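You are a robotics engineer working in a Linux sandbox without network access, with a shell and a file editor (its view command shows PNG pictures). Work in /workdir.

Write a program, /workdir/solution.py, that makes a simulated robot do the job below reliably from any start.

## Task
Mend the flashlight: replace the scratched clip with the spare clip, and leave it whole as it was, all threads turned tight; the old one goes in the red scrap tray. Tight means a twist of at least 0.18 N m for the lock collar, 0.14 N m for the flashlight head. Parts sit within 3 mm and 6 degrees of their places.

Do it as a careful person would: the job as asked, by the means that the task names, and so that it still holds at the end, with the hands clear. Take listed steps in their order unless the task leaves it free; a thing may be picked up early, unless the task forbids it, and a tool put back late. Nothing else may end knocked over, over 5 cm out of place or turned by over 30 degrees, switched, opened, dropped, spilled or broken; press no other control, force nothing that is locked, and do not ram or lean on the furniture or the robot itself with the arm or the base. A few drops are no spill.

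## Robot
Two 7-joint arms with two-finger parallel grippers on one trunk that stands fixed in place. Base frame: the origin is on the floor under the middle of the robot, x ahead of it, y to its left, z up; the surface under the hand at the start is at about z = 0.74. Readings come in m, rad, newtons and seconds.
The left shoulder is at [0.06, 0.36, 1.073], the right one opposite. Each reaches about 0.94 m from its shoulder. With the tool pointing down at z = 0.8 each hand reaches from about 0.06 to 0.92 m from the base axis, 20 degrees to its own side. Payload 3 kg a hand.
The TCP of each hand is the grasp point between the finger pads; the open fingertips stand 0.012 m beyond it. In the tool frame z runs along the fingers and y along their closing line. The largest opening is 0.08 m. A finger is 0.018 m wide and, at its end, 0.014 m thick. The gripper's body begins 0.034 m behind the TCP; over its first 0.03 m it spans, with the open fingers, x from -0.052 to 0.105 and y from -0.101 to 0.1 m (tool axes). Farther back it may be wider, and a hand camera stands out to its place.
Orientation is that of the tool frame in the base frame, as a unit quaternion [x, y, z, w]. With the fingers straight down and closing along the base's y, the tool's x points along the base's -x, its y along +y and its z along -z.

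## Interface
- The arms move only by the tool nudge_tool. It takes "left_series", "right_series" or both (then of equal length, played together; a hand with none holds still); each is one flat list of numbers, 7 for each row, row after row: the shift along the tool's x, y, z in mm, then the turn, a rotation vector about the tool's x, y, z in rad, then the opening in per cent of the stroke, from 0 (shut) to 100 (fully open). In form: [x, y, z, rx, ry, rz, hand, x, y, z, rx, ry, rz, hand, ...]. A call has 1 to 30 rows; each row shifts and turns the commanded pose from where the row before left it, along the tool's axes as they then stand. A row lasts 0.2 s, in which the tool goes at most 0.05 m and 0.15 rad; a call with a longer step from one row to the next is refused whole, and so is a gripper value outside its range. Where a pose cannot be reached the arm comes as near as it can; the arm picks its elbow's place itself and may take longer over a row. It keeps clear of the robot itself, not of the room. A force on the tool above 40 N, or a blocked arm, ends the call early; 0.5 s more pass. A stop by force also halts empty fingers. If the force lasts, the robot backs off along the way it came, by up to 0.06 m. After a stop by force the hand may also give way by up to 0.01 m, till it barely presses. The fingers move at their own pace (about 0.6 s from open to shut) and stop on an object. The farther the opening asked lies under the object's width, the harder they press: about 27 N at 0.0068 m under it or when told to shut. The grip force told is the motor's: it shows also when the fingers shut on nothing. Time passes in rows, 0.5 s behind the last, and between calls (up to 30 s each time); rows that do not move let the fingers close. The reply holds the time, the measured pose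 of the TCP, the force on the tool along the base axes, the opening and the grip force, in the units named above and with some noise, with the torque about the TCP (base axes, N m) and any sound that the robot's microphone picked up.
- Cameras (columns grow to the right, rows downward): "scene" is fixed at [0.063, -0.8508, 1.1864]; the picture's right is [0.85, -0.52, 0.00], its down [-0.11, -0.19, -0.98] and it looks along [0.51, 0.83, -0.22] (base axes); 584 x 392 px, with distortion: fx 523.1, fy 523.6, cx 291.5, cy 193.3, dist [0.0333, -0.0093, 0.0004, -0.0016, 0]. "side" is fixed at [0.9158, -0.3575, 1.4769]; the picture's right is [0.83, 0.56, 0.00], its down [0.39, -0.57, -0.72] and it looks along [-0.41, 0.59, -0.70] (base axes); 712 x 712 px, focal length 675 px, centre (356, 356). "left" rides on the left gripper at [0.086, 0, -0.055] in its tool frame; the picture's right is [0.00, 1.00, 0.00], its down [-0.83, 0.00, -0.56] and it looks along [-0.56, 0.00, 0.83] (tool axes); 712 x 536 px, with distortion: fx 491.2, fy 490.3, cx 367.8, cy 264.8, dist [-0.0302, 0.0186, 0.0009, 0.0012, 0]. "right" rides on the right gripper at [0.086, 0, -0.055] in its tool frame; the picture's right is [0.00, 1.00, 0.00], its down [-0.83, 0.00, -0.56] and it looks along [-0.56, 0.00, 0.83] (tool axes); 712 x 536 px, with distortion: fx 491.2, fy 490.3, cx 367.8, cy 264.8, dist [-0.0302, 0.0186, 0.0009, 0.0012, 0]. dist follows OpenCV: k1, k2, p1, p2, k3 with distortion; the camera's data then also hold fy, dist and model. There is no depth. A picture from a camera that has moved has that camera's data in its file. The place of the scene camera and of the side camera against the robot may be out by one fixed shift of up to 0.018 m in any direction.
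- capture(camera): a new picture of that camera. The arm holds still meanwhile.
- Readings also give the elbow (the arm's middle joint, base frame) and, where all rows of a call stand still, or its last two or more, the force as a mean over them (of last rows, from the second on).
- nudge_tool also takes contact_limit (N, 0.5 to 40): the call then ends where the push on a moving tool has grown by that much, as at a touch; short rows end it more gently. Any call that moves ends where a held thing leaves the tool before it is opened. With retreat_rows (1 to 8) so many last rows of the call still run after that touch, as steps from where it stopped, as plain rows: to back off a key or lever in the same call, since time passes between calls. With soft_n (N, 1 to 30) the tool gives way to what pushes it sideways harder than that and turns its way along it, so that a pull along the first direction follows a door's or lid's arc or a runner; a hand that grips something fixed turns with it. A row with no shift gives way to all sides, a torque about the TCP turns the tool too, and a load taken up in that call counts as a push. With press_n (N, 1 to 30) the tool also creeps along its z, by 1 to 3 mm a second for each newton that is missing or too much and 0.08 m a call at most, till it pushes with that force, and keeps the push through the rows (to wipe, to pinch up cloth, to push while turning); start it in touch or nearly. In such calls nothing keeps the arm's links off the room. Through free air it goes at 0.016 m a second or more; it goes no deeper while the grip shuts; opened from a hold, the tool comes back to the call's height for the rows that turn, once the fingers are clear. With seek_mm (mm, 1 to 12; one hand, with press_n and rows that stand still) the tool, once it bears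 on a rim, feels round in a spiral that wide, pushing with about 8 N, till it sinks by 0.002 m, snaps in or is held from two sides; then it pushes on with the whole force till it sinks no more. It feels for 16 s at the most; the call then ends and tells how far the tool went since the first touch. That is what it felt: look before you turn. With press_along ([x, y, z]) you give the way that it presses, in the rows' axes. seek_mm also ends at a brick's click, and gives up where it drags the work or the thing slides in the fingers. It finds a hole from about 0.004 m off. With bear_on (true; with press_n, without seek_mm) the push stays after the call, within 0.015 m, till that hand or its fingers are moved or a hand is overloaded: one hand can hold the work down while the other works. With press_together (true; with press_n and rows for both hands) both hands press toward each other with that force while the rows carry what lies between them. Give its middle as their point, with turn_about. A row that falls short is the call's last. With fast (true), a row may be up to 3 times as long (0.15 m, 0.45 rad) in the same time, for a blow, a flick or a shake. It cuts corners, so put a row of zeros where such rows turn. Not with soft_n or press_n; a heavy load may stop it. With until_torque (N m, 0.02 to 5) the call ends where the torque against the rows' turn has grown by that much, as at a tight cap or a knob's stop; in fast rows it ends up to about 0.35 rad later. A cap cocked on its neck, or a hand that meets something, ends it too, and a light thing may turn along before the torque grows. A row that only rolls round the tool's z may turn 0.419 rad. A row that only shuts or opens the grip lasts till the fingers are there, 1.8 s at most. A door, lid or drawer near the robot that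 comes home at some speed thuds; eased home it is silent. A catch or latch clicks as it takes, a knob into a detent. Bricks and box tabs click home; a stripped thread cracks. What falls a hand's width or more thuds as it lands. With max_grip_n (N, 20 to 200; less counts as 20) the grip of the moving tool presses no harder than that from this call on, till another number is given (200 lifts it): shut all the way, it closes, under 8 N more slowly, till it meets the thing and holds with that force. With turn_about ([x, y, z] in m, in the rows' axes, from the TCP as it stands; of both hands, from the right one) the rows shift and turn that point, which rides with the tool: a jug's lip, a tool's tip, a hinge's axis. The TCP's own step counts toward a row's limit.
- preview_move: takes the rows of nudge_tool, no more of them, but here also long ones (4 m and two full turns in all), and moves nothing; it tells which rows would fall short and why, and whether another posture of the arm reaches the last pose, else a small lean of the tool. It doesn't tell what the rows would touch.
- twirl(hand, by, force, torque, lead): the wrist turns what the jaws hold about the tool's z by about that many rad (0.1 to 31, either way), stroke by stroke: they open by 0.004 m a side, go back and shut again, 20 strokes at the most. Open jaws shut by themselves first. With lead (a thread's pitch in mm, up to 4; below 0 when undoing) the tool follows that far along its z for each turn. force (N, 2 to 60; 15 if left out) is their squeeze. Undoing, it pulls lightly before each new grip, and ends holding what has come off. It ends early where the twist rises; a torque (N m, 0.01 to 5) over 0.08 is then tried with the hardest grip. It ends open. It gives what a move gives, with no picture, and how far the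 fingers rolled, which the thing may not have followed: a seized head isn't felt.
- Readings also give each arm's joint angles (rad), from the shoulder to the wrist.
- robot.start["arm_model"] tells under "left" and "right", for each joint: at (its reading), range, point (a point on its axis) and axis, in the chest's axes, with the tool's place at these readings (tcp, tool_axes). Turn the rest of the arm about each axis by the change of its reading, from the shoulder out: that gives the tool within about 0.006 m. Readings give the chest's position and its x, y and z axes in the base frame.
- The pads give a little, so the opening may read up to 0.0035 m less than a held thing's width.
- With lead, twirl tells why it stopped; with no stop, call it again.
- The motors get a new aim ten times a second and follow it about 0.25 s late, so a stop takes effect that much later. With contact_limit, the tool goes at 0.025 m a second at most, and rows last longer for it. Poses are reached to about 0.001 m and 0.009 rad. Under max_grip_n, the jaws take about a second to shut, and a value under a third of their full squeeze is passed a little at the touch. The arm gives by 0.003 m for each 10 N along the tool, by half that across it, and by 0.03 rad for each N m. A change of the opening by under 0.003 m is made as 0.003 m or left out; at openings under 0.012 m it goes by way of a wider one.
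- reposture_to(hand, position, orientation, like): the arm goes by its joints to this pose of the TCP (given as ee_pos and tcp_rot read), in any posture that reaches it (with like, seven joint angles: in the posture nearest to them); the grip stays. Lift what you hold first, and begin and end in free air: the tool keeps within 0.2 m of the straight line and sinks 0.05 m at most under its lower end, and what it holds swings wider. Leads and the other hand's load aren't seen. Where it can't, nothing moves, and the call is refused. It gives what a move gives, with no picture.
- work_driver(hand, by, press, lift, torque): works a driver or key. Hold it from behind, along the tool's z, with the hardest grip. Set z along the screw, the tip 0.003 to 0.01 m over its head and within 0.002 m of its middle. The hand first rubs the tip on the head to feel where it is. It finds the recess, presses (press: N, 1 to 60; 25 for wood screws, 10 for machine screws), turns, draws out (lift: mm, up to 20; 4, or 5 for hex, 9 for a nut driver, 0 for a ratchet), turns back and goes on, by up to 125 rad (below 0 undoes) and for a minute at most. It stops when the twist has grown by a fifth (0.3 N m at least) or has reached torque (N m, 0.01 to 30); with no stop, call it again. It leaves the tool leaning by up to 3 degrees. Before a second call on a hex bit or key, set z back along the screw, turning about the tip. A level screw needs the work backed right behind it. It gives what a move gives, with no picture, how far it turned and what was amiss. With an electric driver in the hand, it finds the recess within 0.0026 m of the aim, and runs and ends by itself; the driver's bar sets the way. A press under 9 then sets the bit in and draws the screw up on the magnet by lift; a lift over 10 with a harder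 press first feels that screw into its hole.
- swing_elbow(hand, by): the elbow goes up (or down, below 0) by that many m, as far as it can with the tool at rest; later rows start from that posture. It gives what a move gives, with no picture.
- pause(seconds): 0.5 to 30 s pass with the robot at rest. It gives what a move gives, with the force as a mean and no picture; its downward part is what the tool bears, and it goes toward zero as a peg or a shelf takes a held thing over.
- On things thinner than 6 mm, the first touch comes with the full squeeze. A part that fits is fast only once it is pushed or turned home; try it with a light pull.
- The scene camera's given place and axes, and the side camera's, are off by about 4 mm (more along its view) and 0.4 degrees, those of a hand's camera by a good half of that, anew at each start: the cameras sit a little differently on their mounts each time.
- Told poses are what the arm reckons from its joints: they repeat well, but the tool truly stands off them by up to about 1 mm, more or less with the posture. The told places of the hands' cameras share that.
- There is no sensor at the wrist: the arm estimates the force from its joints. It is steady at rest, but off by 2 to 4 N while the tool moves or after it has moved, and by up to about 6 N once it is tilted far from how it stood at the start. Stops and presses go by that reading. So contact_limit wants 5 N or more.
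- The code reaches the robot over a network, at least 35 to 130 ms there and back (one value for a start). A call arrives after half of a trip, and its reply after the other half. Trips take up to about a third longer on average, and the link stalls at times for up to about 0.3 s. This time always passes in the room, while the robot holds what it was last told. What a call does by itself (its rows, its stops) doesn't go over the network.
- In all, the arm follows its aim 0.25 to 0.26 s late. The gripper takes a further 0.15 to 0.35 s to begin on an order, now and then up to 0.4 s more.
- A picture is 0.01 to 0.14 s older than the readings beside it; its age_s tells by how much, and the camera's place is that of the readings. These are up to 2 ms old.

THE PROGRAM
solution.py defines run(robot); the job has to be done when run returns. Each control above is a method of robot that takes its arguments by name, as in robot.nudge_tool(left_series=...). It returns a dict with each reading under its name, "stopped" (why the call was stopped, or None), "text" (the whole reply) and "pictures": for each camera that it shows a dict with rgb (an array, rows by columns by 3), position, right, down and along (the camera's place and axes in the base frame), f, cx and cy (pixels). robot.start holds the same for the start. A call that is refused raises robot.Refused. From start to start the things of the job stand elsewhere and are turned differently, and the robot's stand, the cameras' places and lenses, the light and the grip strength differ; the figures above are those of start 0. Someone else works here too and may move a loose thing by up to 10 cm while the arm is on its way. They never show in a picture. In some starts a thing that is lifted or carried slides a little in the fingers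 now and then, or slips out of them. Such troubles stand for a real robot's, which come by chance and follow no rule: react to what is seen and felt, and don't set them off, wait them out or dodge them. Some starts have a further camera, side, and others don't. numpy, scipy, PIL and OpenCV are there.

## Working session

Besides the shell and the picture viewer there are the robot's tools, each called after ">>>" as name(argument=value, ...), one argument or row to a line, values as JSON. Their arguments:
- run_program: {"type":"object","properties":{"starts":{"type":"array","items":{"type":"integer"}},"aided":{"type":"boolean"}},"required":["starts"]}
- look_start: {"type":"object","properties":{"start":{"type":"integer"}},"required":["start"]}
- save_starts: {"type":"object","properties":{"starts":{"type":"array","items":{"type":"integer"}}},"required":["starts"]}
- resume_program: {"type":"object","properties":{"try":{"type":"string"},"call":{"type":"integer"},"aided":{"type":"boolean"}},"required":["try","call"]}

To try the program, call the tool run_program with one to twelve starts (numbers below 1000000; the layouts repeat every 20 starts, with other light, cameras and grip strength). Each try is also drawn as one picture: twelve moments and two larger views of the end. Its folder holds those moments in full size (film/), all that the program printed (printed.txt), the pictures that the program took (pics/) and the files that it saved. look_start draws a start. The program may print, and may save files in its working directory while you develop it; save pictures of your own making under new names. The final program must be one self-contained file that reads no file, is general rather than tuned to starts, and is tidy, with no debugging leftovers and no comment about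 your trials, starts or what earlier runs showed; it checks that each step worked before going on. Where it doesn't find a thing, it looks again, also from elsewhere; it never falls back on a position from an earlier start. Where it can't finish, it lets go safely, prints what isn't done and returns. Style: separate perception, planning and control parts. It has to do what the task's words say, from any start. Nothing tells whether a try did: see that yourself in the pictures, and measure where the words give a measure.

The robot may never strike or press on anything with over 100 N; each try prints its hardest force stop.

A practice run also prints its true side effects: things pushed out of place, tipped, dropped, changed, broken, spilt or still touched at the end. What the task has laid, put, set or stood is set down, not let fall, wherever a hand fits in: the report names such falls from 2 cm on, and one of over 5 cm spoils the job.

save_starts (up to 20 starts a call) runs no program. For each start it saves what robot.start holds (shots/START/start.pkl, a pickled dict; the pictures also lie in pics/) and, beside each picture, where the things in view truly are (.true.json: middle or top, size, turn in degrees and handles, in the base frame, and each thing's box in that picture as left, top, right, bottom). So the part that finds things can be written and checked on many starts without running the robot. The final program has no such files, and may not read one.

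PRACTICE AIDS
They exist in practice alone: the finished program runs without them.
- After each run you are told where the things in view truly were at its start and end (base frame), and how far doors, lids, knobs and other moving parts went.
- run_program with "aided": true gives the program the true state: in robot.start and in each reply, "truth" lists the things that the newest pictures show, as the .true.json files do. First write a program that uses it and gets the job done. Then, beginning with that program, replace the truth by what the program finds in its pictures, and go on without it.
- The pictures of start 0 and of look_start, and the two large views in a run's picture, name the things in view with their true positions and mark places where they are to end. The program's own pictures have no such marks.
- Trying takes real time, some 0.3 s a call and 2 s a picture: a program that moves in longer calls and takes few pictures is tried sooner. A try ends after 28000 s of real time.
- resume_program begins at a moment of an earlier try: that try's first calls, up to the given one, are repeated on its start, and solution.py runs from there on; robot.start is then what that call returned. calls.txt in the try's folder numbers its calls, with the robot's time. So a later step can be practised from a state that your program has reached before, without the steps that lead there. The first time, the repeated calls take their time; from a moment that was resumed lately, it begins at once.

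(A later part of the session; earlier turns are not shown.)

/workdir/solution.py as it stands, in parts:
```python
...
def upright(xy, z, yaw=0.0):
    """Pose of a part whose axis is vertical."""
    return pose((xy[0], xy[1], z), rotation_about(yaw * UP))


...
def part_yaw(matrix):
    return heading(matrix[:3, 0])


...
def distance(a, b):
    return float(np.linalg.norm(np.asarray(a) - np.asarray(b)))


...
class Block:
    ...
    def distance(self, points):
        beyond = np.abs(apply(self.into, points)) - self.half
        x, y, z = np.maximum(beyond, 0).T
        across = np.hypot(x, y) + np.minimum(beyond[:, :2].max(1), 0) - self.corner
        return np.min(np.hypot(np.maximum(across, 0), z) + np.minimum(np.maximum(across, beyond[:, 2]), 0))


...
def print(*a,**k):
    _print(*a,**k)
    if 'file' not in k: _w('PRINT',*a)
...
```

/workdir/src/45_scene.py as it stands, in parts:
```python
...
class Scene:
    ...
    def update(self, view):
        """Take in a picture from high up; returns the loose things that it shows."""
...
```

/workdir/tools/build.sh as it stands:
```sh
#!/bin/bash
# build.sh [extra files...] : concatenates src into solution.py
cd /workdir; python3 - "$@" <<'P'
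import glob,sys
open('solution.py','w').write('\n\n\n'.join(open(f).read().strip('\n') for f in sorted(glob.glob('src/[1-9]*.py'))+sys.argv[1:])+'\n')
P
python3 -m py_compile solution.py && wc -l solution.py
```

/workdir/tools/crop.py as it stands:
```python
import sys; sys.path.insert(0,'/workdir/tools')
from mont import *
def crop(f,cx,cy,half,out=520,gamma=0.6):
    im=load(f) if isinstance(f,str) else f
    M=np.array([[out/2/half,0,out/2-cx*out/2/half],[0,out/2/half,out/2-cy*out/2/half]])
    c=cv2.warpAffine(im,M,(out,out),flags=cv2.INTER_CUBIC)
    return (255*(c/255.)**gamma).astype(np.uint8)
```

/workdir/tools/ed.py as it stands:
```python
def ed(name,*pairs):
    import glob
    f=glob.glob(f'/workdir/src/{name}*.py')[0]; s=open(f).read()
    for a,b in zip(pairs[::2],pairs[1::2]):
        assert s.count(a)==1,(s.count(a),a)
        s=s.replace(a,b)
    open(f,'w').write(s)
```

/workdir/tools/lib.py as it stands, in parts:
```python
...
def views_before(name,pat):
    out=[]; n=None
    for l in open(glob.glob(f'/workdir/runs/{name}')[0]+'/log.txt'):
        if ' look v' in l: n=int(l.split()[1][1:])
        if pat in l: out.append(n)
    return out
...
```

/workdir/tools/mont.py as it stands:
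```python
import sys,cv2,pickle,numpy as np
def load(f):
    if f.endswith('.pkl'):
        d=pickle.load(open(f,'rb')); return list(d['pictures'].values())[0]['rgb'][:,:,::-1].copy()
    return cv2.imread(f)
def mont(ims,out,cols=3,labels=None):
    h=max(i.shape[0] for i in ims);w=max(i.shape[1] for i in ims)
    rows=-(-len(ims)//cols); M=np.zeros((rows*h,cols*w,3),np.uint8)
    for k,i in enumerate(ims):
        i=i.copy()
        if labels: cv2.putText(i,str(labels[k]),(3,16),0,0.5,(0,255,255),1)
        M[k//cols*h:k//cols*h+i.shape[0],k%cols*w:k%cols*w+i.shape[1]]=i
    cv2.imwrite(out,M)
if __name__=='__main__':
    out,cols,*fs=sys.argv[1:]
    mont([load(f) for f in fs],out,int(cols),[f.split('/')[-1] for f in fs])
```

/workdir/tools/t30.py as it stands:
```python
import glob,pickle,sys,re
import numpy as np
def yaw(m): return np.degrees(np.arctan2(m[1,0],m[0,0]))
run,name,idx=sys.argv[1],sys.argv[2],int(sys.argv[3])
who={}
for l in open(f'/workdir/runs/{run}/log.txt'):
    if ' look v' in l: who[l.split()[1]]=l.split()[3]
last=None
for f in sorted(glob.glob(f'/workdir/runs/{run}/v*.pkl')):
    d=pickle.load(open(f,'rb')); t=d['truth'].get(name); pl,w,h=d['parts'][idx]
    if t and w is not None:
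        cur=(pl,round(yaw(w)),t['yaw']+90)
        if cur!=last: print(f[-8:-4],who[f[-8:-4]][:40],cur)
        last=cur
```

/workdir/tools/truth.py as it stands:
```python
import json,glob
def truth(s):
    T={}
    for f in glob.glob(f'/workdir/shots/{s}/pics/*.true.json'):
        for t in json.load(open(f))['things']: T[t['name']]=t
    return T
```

```bash
cd /workdir/tools; python3 - <<'E'
from ed import ed
ed('45','''            yaws=(0, 15, -15, 30, -30, 180, 160, -160), leans=(0, 6, 12, 18, 25, -12, -25), place="peg")''','''            yaws=(0, 15, -15, 30, -30, 180, 160, -160), leans=(0, 6, 12, 18, 25, -12, -25),
            place="peg", where=np.eye(4))''')
E
cd ..; tools/build.sh; awk 'length>118{print FILENAME":"FNR": "length}' solution.py; python3 - <<'E'
import ast,re
src=open('/workdir/solution.py').read(); t=ast.parse(src)
names=set()
for n in ast.walk(t):
    if isinstance(n,(ast.FunctionDef,ast.ClassDef)): names.add(n.name)
for n in t.body:
    if isinstance(n,ast.Assign):
        for x in n.targets:
            if isinstance(x,ast.Name): names.add(x.id)
    if isinstance(n,(ast.Import,ast.ImportFrom)):
        for a in n.names: names.add(a.asname or a.name)
for n in sorted(names):
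    if len(re.findall(r'\b'+n+r'\b',src))<2: print('unused',n)
for f in ast.walk(t):
    if isinstance(f,ast.FunctionDef):
        st={x.id for x in ast.walk(f) if isinstance(x,ast.Name) and isinstance(x.ctx,ast.Store)}|{a.arg for a in f.args.args}
        ld={x.id for x in ast.walk(f) if isinstance(x,ast.Name) and isinstance(x.ctx,ast.Load)}
        if st-ld-{'_','self'}: print(f.name,st-ld-{'_'})
for c in re.findall(r'"(\w+)": ramp',src):
    if len(re.findall('"'+c+'"',src))<2: print('colour',c)
E
grep -n "#" solution.py | grep -v "# ==\|# ----" | cut -c1-170; python3 -m pyflakes solution.py 2>&1 | head -3
```

```text
1980 solution.py
solution.py:853: 120
solution.py:923: 121
27:# Geometry
131:# Shapes of the things (profiles and corners in millimetres)
205:THREAD_DRAG = np.radians(1.5)  # how far tightening the top turns the rings under it
245:    look: Shape  # what it is recognised by
246:    rests: list  # the ways it can lie after a fall, each with what it is then recognised by
248:    details: tuple  # the shapes whose outlines tell its pose from close by
250:    seat: float  # height of its origin on the flashlight
251:    tips: float  # how far the fingertips stay above its origin
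252:    yaws: tuple = ()  # headings of the hand that can take it; none for a round part
254:    place: str = "flashlight"  # or peg, bench, tray, hand, lost, or astray: found, but not lying properly
278:# Perception: pictures and outlines
488:# Perception: finding the things
733:FALLING_RANGE = 0.32  # farther from the barrel, a look-alike is somebody else's thing
963:# Planning
974:FLATS = range(15, 360, 30)  # the grip ring has twelve; taken by its corners, it turns in the fingers
1015:        if scene.old.place == "flashlight" and "tray" not in without:  # room for the clip that is to come
1302:# Control: one arm
1324:        self.missed = []  # poses that turned out to be beyond the arm
1411:# Control: the job
1432:        self.sidestep = 0.0  # turns close looks, so that what failed is seen from elsewhere
1593:            if rise:  # the fingertips caught on the wider ring underneath
python3.13: No module named pyflakes
```

```bash
cd /workdir/tools; python3 - <<'E'
from ed import ed
ed('45','''        if best is not None:
            part.where = best if abs(best[2, 3] - part.seat) > 0.002 else upright(best[:, 3], part.seat, part_yaw(best))
''','''        if best is not None:
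            is_down = abs(best[2, 3] - part.seat) <= 0.002
            part.where = upright(best[:, 3], part.seat, part_yaw(best)) if is_down else best
''','''            if distance(point[:2], self.axis) < FALLING_RANGE and all(distance(point, other) > 0.04 for other in points):
''','''            is_new = all(distance(point, other) > 0.04 for other in points)
            if is_new and distance(point[:2], self.axis) < FALLING_RANGE:
''','FALLING_RANGE = 0.32','''# ======================================================================================
# Perception: the state of the bench
# ======================================================================================

FALLING_RANGE = 0.32''')
E
cd ..; tools/build.sh; awk 'length>118{print FILENAME":"FNR": "length}' solution.py; grep -c "pickle\|open(" solution.py; rm -rf src_v5; cp -r src src_v5
```

```text
1986 solution.py
0
```

>>> run_program(
  starts=[100,101,102,103,104,105,106,107,108,109,110,111],
)

```text
start 100: the program ran to its end; ended at 502 s after 338 calls; force stops 0; side effects: none; picture: runs/030_start100/film.png
truly, at the start (base frame, m): flashlight barrel middle [0.705, 0.17, 0.809], turned -90.0 degrees; spare clip middle [0.731, 0.042, 0.79], turned -112.0 degrees; grip ring middle [0.705, 0.17, 0.853], turned -90.0 degrees; lanyard ring middle [0.705, 0.165, 0.86], turned -90.0 degrees; lamp module middle [0.705, 0.17, 0.879], turned -90.0 degrees; lock collar middle [0.705, 0.17, 0.871], turned -90.0 degrees; flashlight head middle [0.705, 0.17, 0.887], turned -90.0 degrees; scratched clip middle [0.703, 0.17, 0.819], turned -90.0 degrees; red scrap tray top [0.61, 0.02, 0.744], turned -90.0 degrees; scrap tray middle [0.61, 0.02, 0.752], turned -90.0 degrees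; clip peg middle [0.733, 0.041, 0.781], turned -112.0 degrees
truly, at the end (base frame, m): flashlight barrel middle [0.705, 0.17, 0.809], turned -90.0 degrees; spare clip middle [0.704, 0.17, 0.819], turned -90.0 degrees; grip ring middle [0.705, 0.17, 0.853], turned -85.0 degrees; lanyard ring middle [0.705, 0.165, 0.86], turned -90.0 degrees; lamp module middle [0.705, 0.17, 0.879], turned 28.0 degrees; lock collar middle [0.705, 0.17, 0.871], turned 21.0 degrees; flashlight head middle [0.705, 0.17, 0.887], turned 21.0 degrees; scratched clip middle [0.617, 0.02, 0.746], turned 90.0 degrees; red scrap tray top [0.61, 0.02, 0.744], turned -90.0 degrees; clip peg middle [0.733, 0.041, 0.781], turned -112.0 degrees; scrap tray middle [0.61, 0.02, 0.752], turned -90.0 degrees; leaflet middle [0.911, 0.063, 0.873], turned -91.0 degrees
The flashlight is mended.

start 101: the program ran to its end; ended at 485 s after 300 calls; force stops 0; side effects: none; picture: runs/030_start101/film.png
truly, at the start (base frame, m): flashlight barrel middle [0.755, 0.07, 0.809], turned -90.0 degrees; spare clip middle [0.774, -0.141, 0.79], turned -107.0 degrees; grip ring middle [0.755, 0.07, 0.853], turned -90.0 degrees; lanyard ring middle [0.755, 0.065, 0.86], turned -90.0 degrees; lamp module middle [0.755, 0.07, 0.879], turned -90.0 degrees; lock collar middle [0.755, 0.07, 0.871], turned -90.0 degrees; flashlight head middle [0.755, 0.07, 0.887], turned -90.0 degrees; scratched clip middle [0.753, 0.07, 0.819], turned -90.0 degrees; red scrap tray top [0.682, -0.031, 0.744], turned 169.0 degrees
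truly, at the end (base frame, m): flashlight barrel middle [0.755, 0.07, 0.809], turned -91.0 degrees; spare clip middle [0.753, 0.07, 0.819], turned -90.0 degrees; grip ring middle [0.755, 0.069, 0.853], turned -91.0 degrees; lanyard ring middle [0.755, 0.065, 0.86], turned -89.0 degrees; lamp module middle [0.755, 0.07, 0.879], turned 33.0 degrees; lock collar middle [0.755, 0.07, 0.871], turned 35.0 degrees; flashlight head middle [0.755, 0.07, 0.887], turned 35.0 degrees; scratched clip middle [0.686, -0.023, 0.746], turned 166.0 degrees; red scrap tray top [0.683, -0.029, 0.744], turned 169.0 degrees; scrap tray middle [0.683, -0.029, 0.752], turned 169.0 degrees; clip peg middle [0.776, -0.141, 0.781], turned -107.0 degrees; leaflet middle [0.984, -0.014, 0.873], turned -97.0 degrees
The flashlight is mended.

start 102: the program ran to its end; ended at 544 s after 350 calls; force stops 0; side effects: none; picture: runs/030_start102/film.png
truly, at the start (base frame, m): flashlight barrel middle [0.755, 0.17, 0.809], turned -90.0 degrees; spare clip middle [0.803, 0.076, 0.79], turned -104.0 degrees; grip ring middle [0.755, 0.17, 0.853], turned -90.0 degrees; lanyard ring middle [0.755, 0.165, 0.86], turned -90.0 degrees; lamp module middle [0.755, 0.17, 0.879], turned -90.0 degrees; lock collar middle [0.755, 0.17, 0.871], turned -90.0 degrees; flashlight head middle [0.755, 0.17, 0.887], turned -90.0 degrees; scratched clip middle [0.753, 0.17, 0.819], turned -90.0 degrees; red scrap tray top [0.66, 0.02, 0.744], turned -90.0 degrees; scrap tray middle [0.66, 0.02, 0.752], turned -90.0 degrees; clip peg middle [0.805, 0.075, 0.781], turned -104.0 degrees; plinth middle [0.88, -0.225, 0.754], turned -97.0 degrees; short ruler middle [0.857, -0.385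, 0.826], turned -90.0 degrees
truly, at the end (base frame, m): flashlight barrel middle [0.755, 0.17, 0.809], turned -91.0 degrees; spare clip middle [0.754, 0.17, 0.819], turned -91.0 degrees; grip ring middle [0.756, 0.17, 0.853], turned -91.0 degrees; lanyard ring middle [0.755, 0.165, 0.86], turned -90.0 degrees; lamp module middle [0.755, 0.17, 0.879], turned 27.0 degrees; lock collar middle [0.755, 0.17, 0.871], turned 26.0 degrees; flashlight head middle [0.755, 0.17, 0.887], turned 26.0 degrees; scratched clip middle [0.668, 0.021, 0.746], turned 90.0 degrees; red scrap tray top [0.661, 0.02, 0.744], turned -90.0 degrees; clip peg middle [0.805, 0.075, 0.781], turned -104.0 degrees; scrap tray middle [0.661, 0.02, 0.752], turned -90.0 degrees
The flashlight is mended.

start 103: the program ran to its end; ended at 544 s after 364 calls; force stops 0; side effects: none; picture: runs/030_start103/film.png
truly, at the start (base frame, m): flashlight barrel middle [0.755, 0.07, 0.809], turned -90.0 degrees; spare clip middle [0.773, -0.165, 0.79], turned -66.0 degrees; grip ring middle [0.755, 0.07, 0.853], turned -90.0 degrees; lanyard ring middle [0.755, 0.065, 0.86], turned -90.0 degrees; lamp module middle [0.755, 0.07, 0.879], turned -90.0 degrees; lock collar middle [0.755, 0.07, 0.871], turned -90.0 degrees; flashlight head middle [0.755, 0.07, 0.887], turned -90.0 degrees; scratched clip middle [0.753, 0.07, 0.819], turned -90.0 degrees; red scrap tray top [0.66, -0.08, 0.744], turned -90.0 degrees; scrap tray middle [0.66, -0.08, 0.752], turned -90.0 degrees; clip peg middle [0.775, -0.165, 0.781], turned -66.0 degrees
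truly, at the end (base frame, m): flashlight barrel middle [0.755, 0.07, 0.809], turned -91.0 degrees; spare clip middle [0.753, 0.07, 0.819], turned -89.0 degrees; grip ring middle [0.754, 0.071, 0.853], turned -91.0 degrees; lanyard ring middle [0.755, 0.064, 0.86], turned -89.0 degrees; lamp module middle [0.755, 0.07, 0.879], turned 33.0 degrees; lock collar middle [0.755, 0.07, 0.871], turned 33.0 degrees; flashlight head middle [0.755, 0.07, 0.887], turned 33.0 degrees; scratched clip middle [0.668, -0.081, 0.746], turned 90.0 degrees; red scrap tray top [0.66, -0.08, 0.744], turned -90.0 degrees; scrap tray middle [0.66, -0.08, 0.752], turned -90.0 degrees; clip peg middle [0.775, -0.165, 0.781], turned -66.0 degrees; leaflet middle [0.98, -0.057, 0.873], turned -94.0 degrees
The flashlight is mended.

start 104: the program ran to its end; ended at 504 s after 301 calls; force stops 0; side effects: none; picture: runs/030_start104/film.png
truly, at the start (base frame, m): flashlight barrel middle [0.755, -0.03, 0.809], turned -90.0 degrees; spare clip middle [0.819, -0.199, 0.79], turned -83.0 degrees; grip ring middle [0.755, -0.03, 0.853], turned -90.0 degrees; lanyard ring middle [0.755, -0.035, 0.86], turned -90.0 degrees; lamp module middle [0.755, -0.03, 0.879], turned -90.0 degrees; lock collar middle [0.755, -0.03, 0.871], turned -90.0 degrees; flashlight head middle [0.755, -0.03, 0.887], turned -90.0 degrees; scratched clip middle [0.753, -0.03, 0.819], turned -90.0 degrees; red scrap tray top [0.655, -0.017, 0.744], turned -20.0 degrees; scrap tray middle [0.655, -0.017, 0.752], turned -20.0 degrees; clip peg middle [0.82, -0.199, 0.781], turned -83.0 degrees
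truly, at the end (base frame, m): flashlight barrel middle [0.755, -0.03, 0.809], turned -91.0 degrees; spare clip middle [0.754, -0.031, 0.819], turned -90.0 degrees; grip ring middle [0.755, -0.03, 0.853], turned -88.0 degrees; lanyard ring middle [0.755, -0.036, 0.86], turned -91.0 degrees; lamp module middle [0.755, -0.03, 0.879], turned 0.0 degrees; lock collar middle [0.755, -0.03, 0.871], turned -2.0 degrees; flashlight head middle [0.755, -0.03, 0.887], turned -2.0 degrees; scratched clip middle [0.657, -0.031, 0.746], turned 18.0 degrees; red scrap tray top [0.655, -0.018, 0.744], turned -20.0 degrees; scrap tray middle [0.655, -0.018, 0.752], turned -20.0 degrees; clip peg middle [0.82, -0.199, 0.781], turned -83.0 degrees; leaflet middle [1.008, -0.039, 0.873], turned -85.0 degrees
The flashlight is mended.

start 105: the program ran to its end; ended at 583 s after 387 calls; force stops 0; side effects: none; picture: runs/030_start105/film.png
truly, at the start (base frame, m): flashlight barrel middle [0.755, 0.02, 0.809], turned -90.0 degrees; spare clip middle [0.805, -0.084, 0.79], turned -65.0 degrees; grip ring middle [0.755, 0.02, 0.853], turned -90.0 degrees; lanyard ring middle [0.755, 0.015, 0.86], turned -90.0 degrees; lamp module middle [0.755, 0.02, 0.879], turned -90.0 degrees; lock collar middle [0.755, 0.02, 0.871], turned -90.0 degrees; flashlight head middle [0.755, 0.02, 0.887], turned -90.0 degrees; scratched clip middle [0.753, 0.02, 0.819], turned -90.0 degrees; red scrap tray top [0.677, -0.073, 0.744], turned 78.0 degrees; scrap tray middle [0.677, -0.073, 0.752], turned 78.0 degrees; clip peg middle [0.807, -0.083, 0.781], turned -65.0 degrees; plinth middle [0.88, -0.375, 0.754], turned -97.0 degrees
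truly, at the end (base frame, m): flashlight barrel middle [0.755, 0.02, 0.809], turned -91.0 degrees; spare clip middle [0.753, 0.021, 0.819], turned -90.0 degrees; grip ring middle [0.755, 0.02, 0.853], turned -92.0 degrees; lanyard ring middle [0.755, 0.016, 0.86], turned -90.0 degrees; lamp module middle [0.755, 0.019, 0.879], turned 28.0 degrees; lock collar middle [0.755, 0.02, 0.871], turned 29.0 degrees; flashlight head middle [0.755, 0.02, 0.887], turned 29.0 degrees; scratched clip middle [0.683, -0.075, 0.746], turned 75.0 degrees; red scrap tray top [0.677, -0.073, 0.744], turned 78.0 degrees; scrap tray middle [0.677, -0.073, 0.752], turned 78.0 degrees; clip peg middle [0.807, -0.083, 0.781], turned -65.0 degrees
The flashlight is mended.

start 106: the program ran to its end; ended at 460 s after 279 calls; force stops 0; side effects: none; picture: runs/030_start106/film.png
truly, at the start (base frame, m): flashlight barrel middle [0.605, 0.02, 0.809], turned -90.0 degrees; spare clip middle [0.548, -0.113, 0.79], turned -67.0 degrees; grip ring middle [0.605, 0.02, 0.853], turned -90.0 degrees; lanyard ring middle [0.605, 0.015, 0.86], turned -90.0 degrees; lamp module middle [0.605, 0.02, 0.879], turned -90.0 degrees; lock collar middle [0.605, 0.02, 0.871], turned -90.0 degrees; flashlight head middle [0.605, 0.02, 0.887], turned -90.0 degrees; scratched clip middle [0.603, 0.02, 0.819], turned -90.0 degrees; red scrap tray top [0.691, -0.005, 0.744], turned 100.0 degrees; clip peg middle [0.55, -0.112, 0.781], turned -67.0 degrees; scrap tray middle [0.691, -0.005, 0.752], turned 100.0 degrees; leaflet middle [0.862, -0.027, 0.873], turned -89.0 degrees; plinth middle [0.73, -0.375, 0.754], turned -97.0 degrees
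truly, at the end (base frame, m): flashlight barrel middle [0.605, 0.02, 0.809], turned -90.0 degrees; spare clip middle [0.604, 0.019, 0.819], turned -88.0 degrees; grip ring middle [0.605, 0.02, 0.853], turned -89.0 degrees; lanyard ring middle [0.605, 0.015, 0.86], turned -88.0 degrees; lamp module middle [0.604, 0.02, 0.879], turned 8.0 degrees; lock collar middle [0.605, 0.02, 0.871], turned 5.0 degrees; flashlight head middle [0.605, 0.02, 0.887], turned 5.0 degrees; scratched clip middle [0.683, -0.01, 0.746], turned -59.0 degrees; red scrap tray top [0.69, -0.006, 0.744], turned 99.0 degrees; short ruler middle [0.707, -0.535, 0.826], turned -90.0 degrees
Stopped: tightening has turned the spare clip by 9 degrees. Not done: see that clip and lanyard eye point as they did.

start 107: the program ran to its end; ended at 467 s after 286 calls; force stops 0; side effects: none; picture: runs/030_start107/film.png
truly, at the start (base frame, m): flashlight barrel middle [0.755, 0.12, 0.809], turned -90.0 degrees; spare clip middle [0.798, -0.049, 0.79], turned -82.0 degrees; grip ring middle [0.755, 0.12, 0.853], turned -90.0 degrees; lanyard ring middle [0.755, 0.115, 0.86], turned -90.0 degrees; lamp module middle [0.755, 0.12, 0.879], turned -90.0 degrees; lock collar middle [0.755, 0.12, 0.871], turned -90.0 degrees; flashlight head middle [0.755, 0.12, 0.887], turned -90.0 degrees; scratched clip middle [0.753, 0.12, 0.819], turned -90.0 degrees; red scrap tray top [0.66, -0.03, 0.744], turned -90.0 degrees; scrap tray middle [0.66, -0.03, 0.752], turned -90.0 degrees; clip peg middle [0.8, -0.049, 0.781], turned -82.0 degrees
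truly, at the end (base frame, m): flashlight barrel middle [0.755, 0.12, 0.809], turned -91.0 degrees; spare clip middle [0.754, 0.12, 0.819], turned -90.0 degrees; grip ring middle [0.755, 0.12, 0.853], turned -91.0 degrees; lanyard ring middle [0.755, 0.115, 0.86], turned -90.0 degrees; lamp module middle [0.755, 0.119, 0.879], turned 31.0 degrees; lock collar middle [0.755, 0.12, 0.871], turned 31.0 degrees; flashlight head middle [0.755, 0.12, 0.887], turned 31.0 degrees; scratched clip middle [0.668, -0.03, 0.746], turned 90.0 degrees; red scrap tray top [0.661, -0.03, 0.744], turned -90.0 degrees; scrap tray middle [0.661, -0.03, 0.752], turned -90.0 degrees; clip peg middle [0.8, -0.049, 0.781], turned -82.0 degrees
The flashlight is mended.

start 108: the program ran to its end; ended at 482 s after 281 calls; force stops 0; side effects: none; picture: runs/030_start108/film.png
truly, at the start (base frame, m): flashlight barrel middle [0.755, 0.02, 0.809], turned -90.0 degrees; spare clip middle [0.796, -0.178, 0.79], turned -120.0 degrees; grip ring middle [0.755, 0.02, 0.853], turned -90.0 degrees; lanyard ring middle [0.755, 0.015, 0.86], turned -90.0 degrees; lamp module middle [0.755, 0.02, 0.879], turned -90.0 degrees; lock collar middle [0.755, 0.02, 0.871], turned -90.0 degrees; flashlight head middle [0.755, 0.02, 0.887], turned -90.0 degrees; scratched clip middle [0.753, 0.02, 0.819], turned -90.0 degrees; red scrap tray top [0.66, -0.13, 0.744], turned -90.0 degrees; scrap tray middle [0.66, -0.13, 0.752], turned -90.0 degrees
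truly, at the end (base frame, m): flashlight barrel middle [0.755, 0.02, 0.809], turned -91.0 degrees; spare clip middle [0.754, 0.02, 0.819], turned -90.0 degrees; grip ring middle [0.755, 0.019, 0.853], turned -91.0 degrees; lanyard ring middle [0.754, 0.015, 0.86], turned -90.0 degrees; lamp module middle [0.755, 0.02, 0.879], turned 43.0 degrees; lock collar middle [0.755, 0.02, 0.871], turned 40.0 degrees; flashlight head middle [0.755, 0.02, 0.887], turned 40.0 degrees; scratched clip middle [0.667, -0.131, 0.746], turned 90.0 degrees; red scrap tray top [0.661, -0.13, 0.744], turned -90.0 degrees; scrap tray middle [0.661, -0.13, 0.752], turned -90.0 degrees; clip peg middle [0.798, -0.179, 0.781], turned -120.0 degrees
The flashlight is mended.

start 109: the program ran to its end; ended at 468 s after 283 calls; force stops 0; side effects: none; picture: runs/030_start109/film.png
truly, at the start (base frame, m): flashlight barrel middle [0.755, 0.17, 0.809], turned -90.0 degrees; spare clip middle [0.836, 0.057, 0.79], turned -127.0 degrees; grip ring middle [0.755, 0.17, 0.853], turned -90.0 degrees; lanyard ring middle [0.755, 0.165, 0.86], turned -90.0 degrees; lamp module middle [0.755, 0.17, 0.879], turned -90.0 degrees; lock collar middle [0.755, 0.17, 0.871], turned -90.0 degrees; flashlight head middle [0.755, 0.17, 0.887], turned -90.0 degrees; scratched clip middle [0.753, 0.17, 0.819], turned -90.0 degrees; red scrap tray top [0.66, 0.02, 0.744], turned -90.0 degrees; scrap tray middle [0.66, 0.02, 0.752], turned -90.0 degrees
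truly, at the end (base frame, m): flashlight barrel middle [0.755, 0.17, 0.809], turned -90.0 degrees; spare clip middle [0.754, 0.17, 0.819], turned -89.0 degrees; grip ring middle [0.755, 0.17, 0.853], turned -90.0 degrees; lanyard ring middle [0.755, 0.165, 0.86], turned -89.0 degrees; lamp module middle [0.755, 0.17, 0.879], turned 8.0 degrees; lock collar middle [0.755, 0.17, 0.871], turned 7.0 degrees; flashlight head middle [0.755, 0.17, 0.887], turned 7.0 degrees; scratched clip middle [0.667, 0.021, 0.746], turned 90.0 degrees; red scrap tray top [0.661, 0.02, 0.744], turned -90.0 degrees; scrap tray middle [0.661, 0.02, 0.752], turned -90.0 degrees; clip peg middle [0.838, 0.056, 0.781], turned -127.0 degrees
The flashlight is mended.

start 110: the program ran to its end; ended at 571 s after 386 calls; force stops 0; side effects: none; picture: runs/030_start110/film.png
truly, at the start (base frame, m): flashlight barrel middle [0.755, 0.07, 0.809], turned -90.0 degrees; spare clip middle [0.81, -0.082, 0.79], turned -103.0 degrees; grip ring middle [0.755, 0.07, 0.853], turned -90.0 degrees; lanyard ring middle [0.755, 0.065, 0.86], turned -90.0 degrees; lamp module middle [0.755, 0.07, 0.879], turned -90.0 degrees; lock collar middle [0.755, 0.07, 0.871], turned -90.0 degrees; flashlight head middle [0.755, 0.07, 0.887], turned -90.0 degrees; scratched clip middle [0.753, 0.07, 0.819], turned -90.0 degrees; red scrap tray top [0.66, -0.08, 0.744], turned -90.0 degrees; scrap tray middle [0.66, -0.08, 0.752], turned -90.0 degrees; clip peg middle [0.812, -0.082, 0.781], turned -103.0 degrees
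truly, at the end (base frame, m): flashlight barrel middle [0.755, 0.07, 0.809], turned -91.0 degrees; spare clip middle [0.754, 0.07, 0.819], turned -89.0 degrees; grip ring middle [0.755, 0.07, 0.853], turned -90.0 degrees; lanyard ring middle [0.754, 0.065, 0.86], turned -94.0 degrees; lamp module middle [0.755, 0.07, 0.879], turned 16.0 degrees; lock collar middle [0.755, 0.07, 0.871], turned 16.0 degrees; flashlight head middle [0.755, 0.07, 0.887], turned 16.0 degrees; scratched clip middle [0.667, -0.081, 0.746], turned 90.0 degrees; red scrap tray top [0.66, -0.08, 0.744], turned -90.0 degrees; scrap tray middle [0.66, -0.08, 0.752], turned -90.0 degrees; clip peg middle [0.812, -0.082, 0.781], turned -103.0 degrees; leaflet middle [0.988, -0.004, 0.873], turned -84.0 degrees
The flashlight is mended.

start 111: the program ran to its end; ended at 506 s after 297 calls; force stops 0; side effects: none; picture: runs/030_start111/film.png
truly, at the start (base frame, m): flashlight barrel middle [0.705, 0.12, 0.809], turned -90.0 degrees; spare clip middle [0.787, -0.03, 0.79], turned -89.0 degrees; grip ring middle [0.705, 0.12, 0.853], turned -90.0 degrees; lanyard ring middle [0.705, 0.115, 0.86], turned -90.0 degrees; lamp module middle [0.705, 0.12, 0.879], turned -90.0 degrees; lock collar middle [0.705, 0.12, 0.871], turned -90.0 degrees; flashlight head middle [0.705, 0.12, 0.887], turned -90.0 degrees; scratched clip middle [0.703, 0.12, 0.819], turned -90.0 degrees; red scrap tray top [0.598, 0.119, 0.744], turned -151.0 degrees; scrap tray middle [0.598, 0.119, 0.752], turned -151.0 degrees; clip peg middle [0.789, -0.03, 0.781], turned -89.0 degrees; plinth middle [0.83, -0.275, 0.754], turned -97.0 degrees; short ruler middle [0.807, -0.435,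 0.826], turned -90.0 degrees
truly, at the end (base frame, m): flashlight barrel middle [0.705, 0.12, 0.809], turned -91.0 degrees; spare clip middle [0.703, 0.119, 0.819], turned -89.0 degrees; grip ring middle [0.705, 0.12, 0.853], turned -90.0 degrees; lanyard ring middle [0.706, 0.115, 0.86], turned -90.0 degrees; lamp module middle [0.705, 0.12, 0.879], turned 36.0 degrees; lock collar middle [0.705, 0.12, 0.871], turned 36.0 degrees; flashlight head middle [0.705, 0.12, 0.887], turned 36.0 degrees; scratched clip middle [0.598, 0.112, 0.748], turned 30.0 degrees; red scrap tray top [0.599, 0.118, 0.744], turned -151.0 degrees; scrap tray middle [0.599, 0.118, 0.752], turned -151.0 degrees; clip peg middle [0.789, -0.03, 0.781], turned -89.0 degrees; leaflet middle [0.939, 0.097, 0.873], turned -91.0 degrees
The flashlight is mended.
```

```bash
cd /workdir/tools; python3 t30.py 029_start76 "grip ring" 2; python3 t30.py 029_start77 "grip ring" 2; ls ../runs/030_start106/pics | tail -12; cat > t61.py <<'E'
from lib import *
import os
for d in sorted(glob.glob('/workdir/runs/02[6789]_*')):
    ls=[l for l in open(d+'/log.txt') if 'measure_whole' in l]
    if len(ls)<2: continue
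    ns=views_before(os.path.basename(d),'measure_whole'); T={}
    for n in range(ns[-1]-3,ns[-1]+1): T.update(pickle.load(open(f'{d}/v{n:03d}.pkl','rb'))['truth'])
    import re
    a=[float(x) for x in re.findall(r' y(\S+)',ls[0])]; b=[float(x) for x in re.findall(r' y(\S+)',ls[-1])]
    print(os.path.basename(d)[4:],'home eye %.1f clip %.1f'%tuple(a[1:3]),'| end eye %.1f (%s) clip %.1f (%s)'%(b[1],T.get('lanyard ring',{}).get('yaw',np.nan)+90,b[2],T.get('spare clip',{}).get('yaw',np.nan)+90))
E
python3 t61.py
```

```text
v002 look_down_on<look_round<calibrate<use<fi ('flashlight', 0, 0.0)
v008 comes_off<unscrew<take ('flashlight', 0, 1.0)
v020 check_load<hover_over<put_on_bench<put ('hand', 0, 6.0)
v021 look_down_on<overviews<survey<take ('bench', 5, 4.0)
v039 check_load<put_on_flashlight<put ('hand', 5, 0.0)
v040 check_load<thread_on<put_on_flashlight<p ('hand', 1, -1.0)
v041 look_down_on<inspect<put_on_flashlight<p ('flashlight', 1, -1.0)
v046 look_down_on<inspect<put_on_flashlight<p ('flashlight', 1, 7.0)
v053 look_down_on<look_round<is_closed<close_ ('flashlight', 1, 5.0)
v002 look_down_on<look_round<calibrate<use<fi ('flashlight', 0, 0.0)
v006 look_down_on<overviews<survey<take ('flashlight', -1, 0.0)
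v008 comes_off<unscrew<take ('flashlight', -1, 1.0)
v018 comes_off<take ('flashlight', -2, 1.0)
v020 check_load<hover_over<put_on_bench<put ('hand', -2, -22.0)
v021 look_down_on<overviews<survey<take ('bench', -25, -22.0)
v034 check_load<put_on_flashlight<put ('hand', -25, 3.0)
v035 check_load<thread_on<put_on_flashlight<p ('hand', 1, 3.0)
v036 look_down_on<inspect<put_on_flashlight<p ('flashlight', 1, 4.0)
v046 look_down_on<inspect<put_on_flashlight<p ('flashlight', 1, 3.0)
232_left.json
232_left.png
310_left.json
310_left.png
312_left.json
312_left.png
314_left.json
314_left.png
316_left.json
316_left.png
319_left.json
319_left.png
start33 home eye 0.3 clip 0.4 | end eye -0.5 (-1.0) clip 2.0 (-1.0)
start34 home eye 0.4 clip 0.8 | end eye -0.2 (-1.0) clip 2.4 (0.0)
start35 home eye 0.7 clip 0.2 | end eye 3.2 (0.0) clip -3.3 (-1.0)
start37 home eye 0.3 clip -0.6 | end eye 0.1 (-1.0) clip 3.3 (-1.0)
start41 home eye 0.4 clip 0.2 | end eye -0.5 (-1.0) clip -1.3 (0.0)
start42 home eye 0.4 clip -0.1 | end eye -5.5 (-4.0) clip 1.6 (0.0)
start43 home eye -0.2 clip 0.8 | end eye 1.0 (3.0) clip 0.1 (1.0)
start44 home eye -0.4 clip -0.4 | end eye -0.7 (-2.0) clip -3.4 (-2.0)
start45 home eye 0.5 clip 0.1 | end eye 0.7 (0.0) clip 1.0 (1.0)
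start46 home eye -0.0 clip 0.3 | end eye -1.1 (0.0) clip 2.8 (0.0)
start47 home eye 0.5 clip 0.4 | end eye -2.7 (-5.0) clip -0.2 (-2.0)
start48 home eye -0.1 clip 1.0 | end eye -2.5 (-2.0) clip -2.1 (-3.0)
start49 home eye 0.3 clip 0.3 | end eye -2.2 (0.0) clip 2.7 (0.0)
start54 home eye 0.2 clip 0.2 | end eye -5.7 (-6.0) clip 1.3 (-4.0)
start55 home eye 0.4 clip 0.3 | end eye 1.3 (-1.0) clip -0.0 (-1.0)
start56 home eye 0.8 clip 0.6 | end eye 3.3 (1.0) clip -0.7 (-1.0)
start58 home eye 0.4 clip 1.1 | end eye 0.4 (0.0) clip 2.0 (1.0)
start60 home eye 0.6 clip 0.3 | end eye 1.5 (-1.0) clip 1.1 (0.0)
start61 home eye 0.7 clip 0.6 | end eye 2.8 (2.0) clip 2.4 (3.0)
start62 home eye 0.6 clip -0.0 | end eye 0.7 (0.0) clip -3.5 (-1.0)
start63 home eye 0.3 clip 0.4 | end eye 0.0 (-1.0) clip 0.8 (-1.0)
start64 home eye 0.0 clip 0.0 | end eye -2.3 (-1.0) clip 0.1 (0.0)
start65 home eye 0.5 clip 0.4 | end eye 0.5 (0.0) clip 1.3 (-2.0)
start66 home eye 1.2 clip -0.2 | end eye 0.7 (0.0) clip -3.9 (-1.0)
start67 home eye 0.4 clip 0.6 | end eye -0.8 (-1.0) clip -1.0 (0.0)
start68 home eye 0.6 clip 0.7 | end eye 1.8 (0.0) clip -0.2 (1.0)
start69 home eye 0.5 clip 0.1 | end eye 1.2 (-1.0) clip 1.5 (1.0)
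start59 home eye 0.2 clip 0.7 | end eye 1.7 (0.0) clip 3.9 (2.0)
start70 home eye 0.0 clip 1.0 | end eye -0.6 (0.0) clip -2.1 (-1.0)
start71 home eye 0.7 clip 0.5 | end eye 2.3 (-1.0) clip -0.8 (-1.0)
start72 home eye 0.2 clip 0.8 | end eye 1.9 (0.0) clip 2.8 (1.0)
start73 home eye 0.4 clip 0.3 | end eye -1.0 (-1.0) clip -0.9 (0.0)
start74 home eye 0.5 clip 0.4 | end eye 0.9 (0.0) clip -2.0 (-1.0)
start75 home eye 0.0 clip 0.7 | end eye 0.7 (-1.0) clip -0.2 (0.0)
start76 home eye 0.6 clip -0.4 | end eye 1.1 (0.0) clip -2.1 (0.0)
start77 home eye 0.0 clip -0.9 | end eye 0.1 (1.0) clip 1.9 (0.0)
start78 home eye 1.0 clip 1.0 | end eye 2.8 (0.0) clip -0.1 (2.0)
start79 home eye 0.0 clip -0.5 | end eye -3.4 (-1.0) clip 1.7 (0.0)
start84 home eye 0.3 clip 0.3 | end eye 1.9 (1.0) clip -0.3 (-1.0)
```

View /workdir/runs/030_start106/film.png

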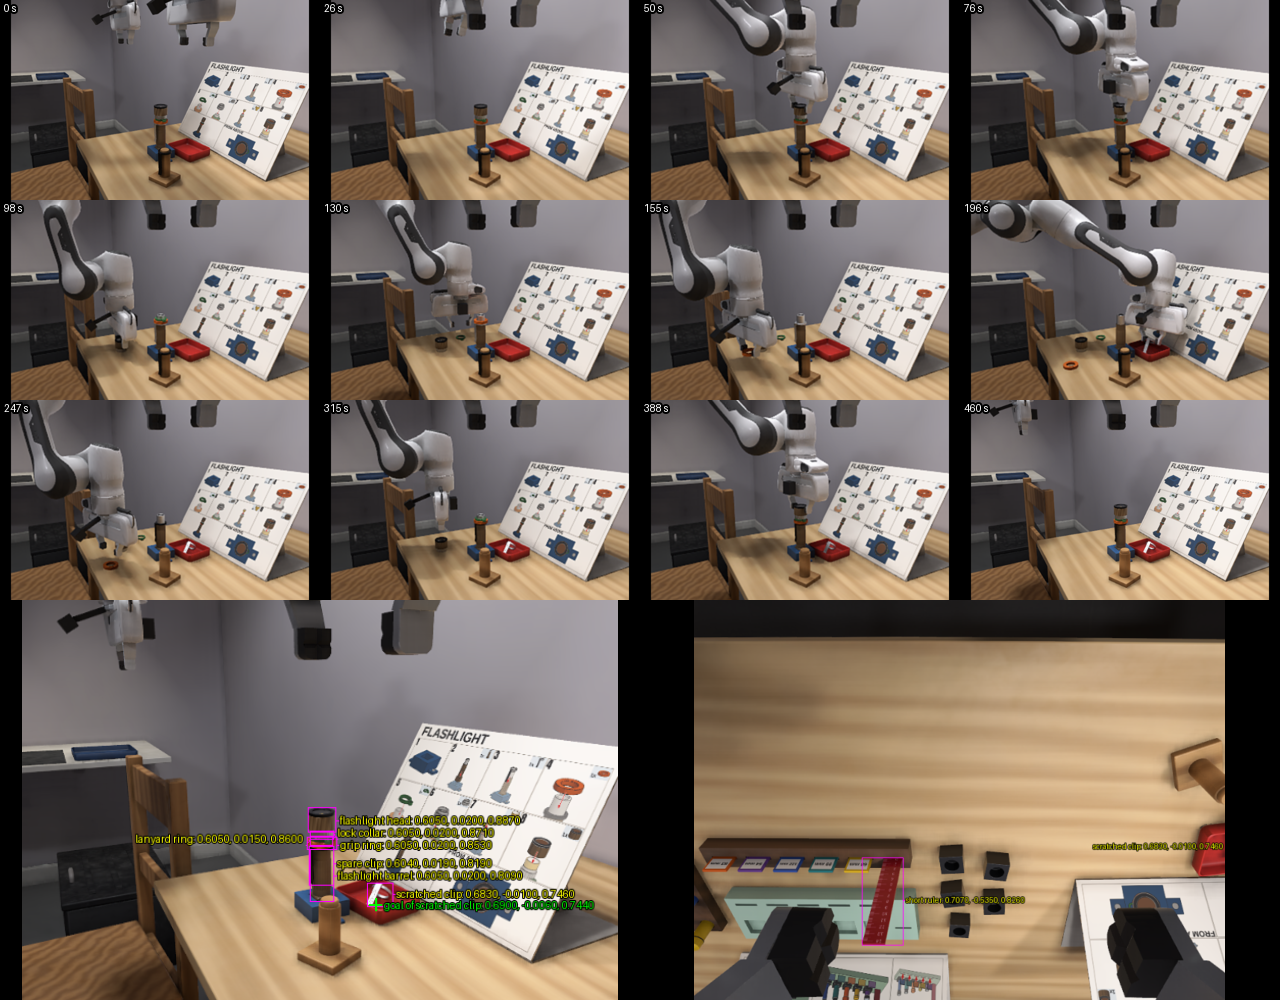

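```bash
cd /workdir && ls && wc -l solution.py src/*.py
```

```text
__pycache__
pics
runs
shots
solution.py
src
src_v1
src_v2
src_v3
src_v4
src_v5
start0
tools
view
  1986 solution.py
   129 src/10_geometry.py
   145 src/20_models.py
   208 src/30_view.py
   244 src/40_things.py
   233 src/45_scene.py
   337 src/50_plan.py
   107 src/60_arm.py
   571 src/70_job.py
  3960 total
```

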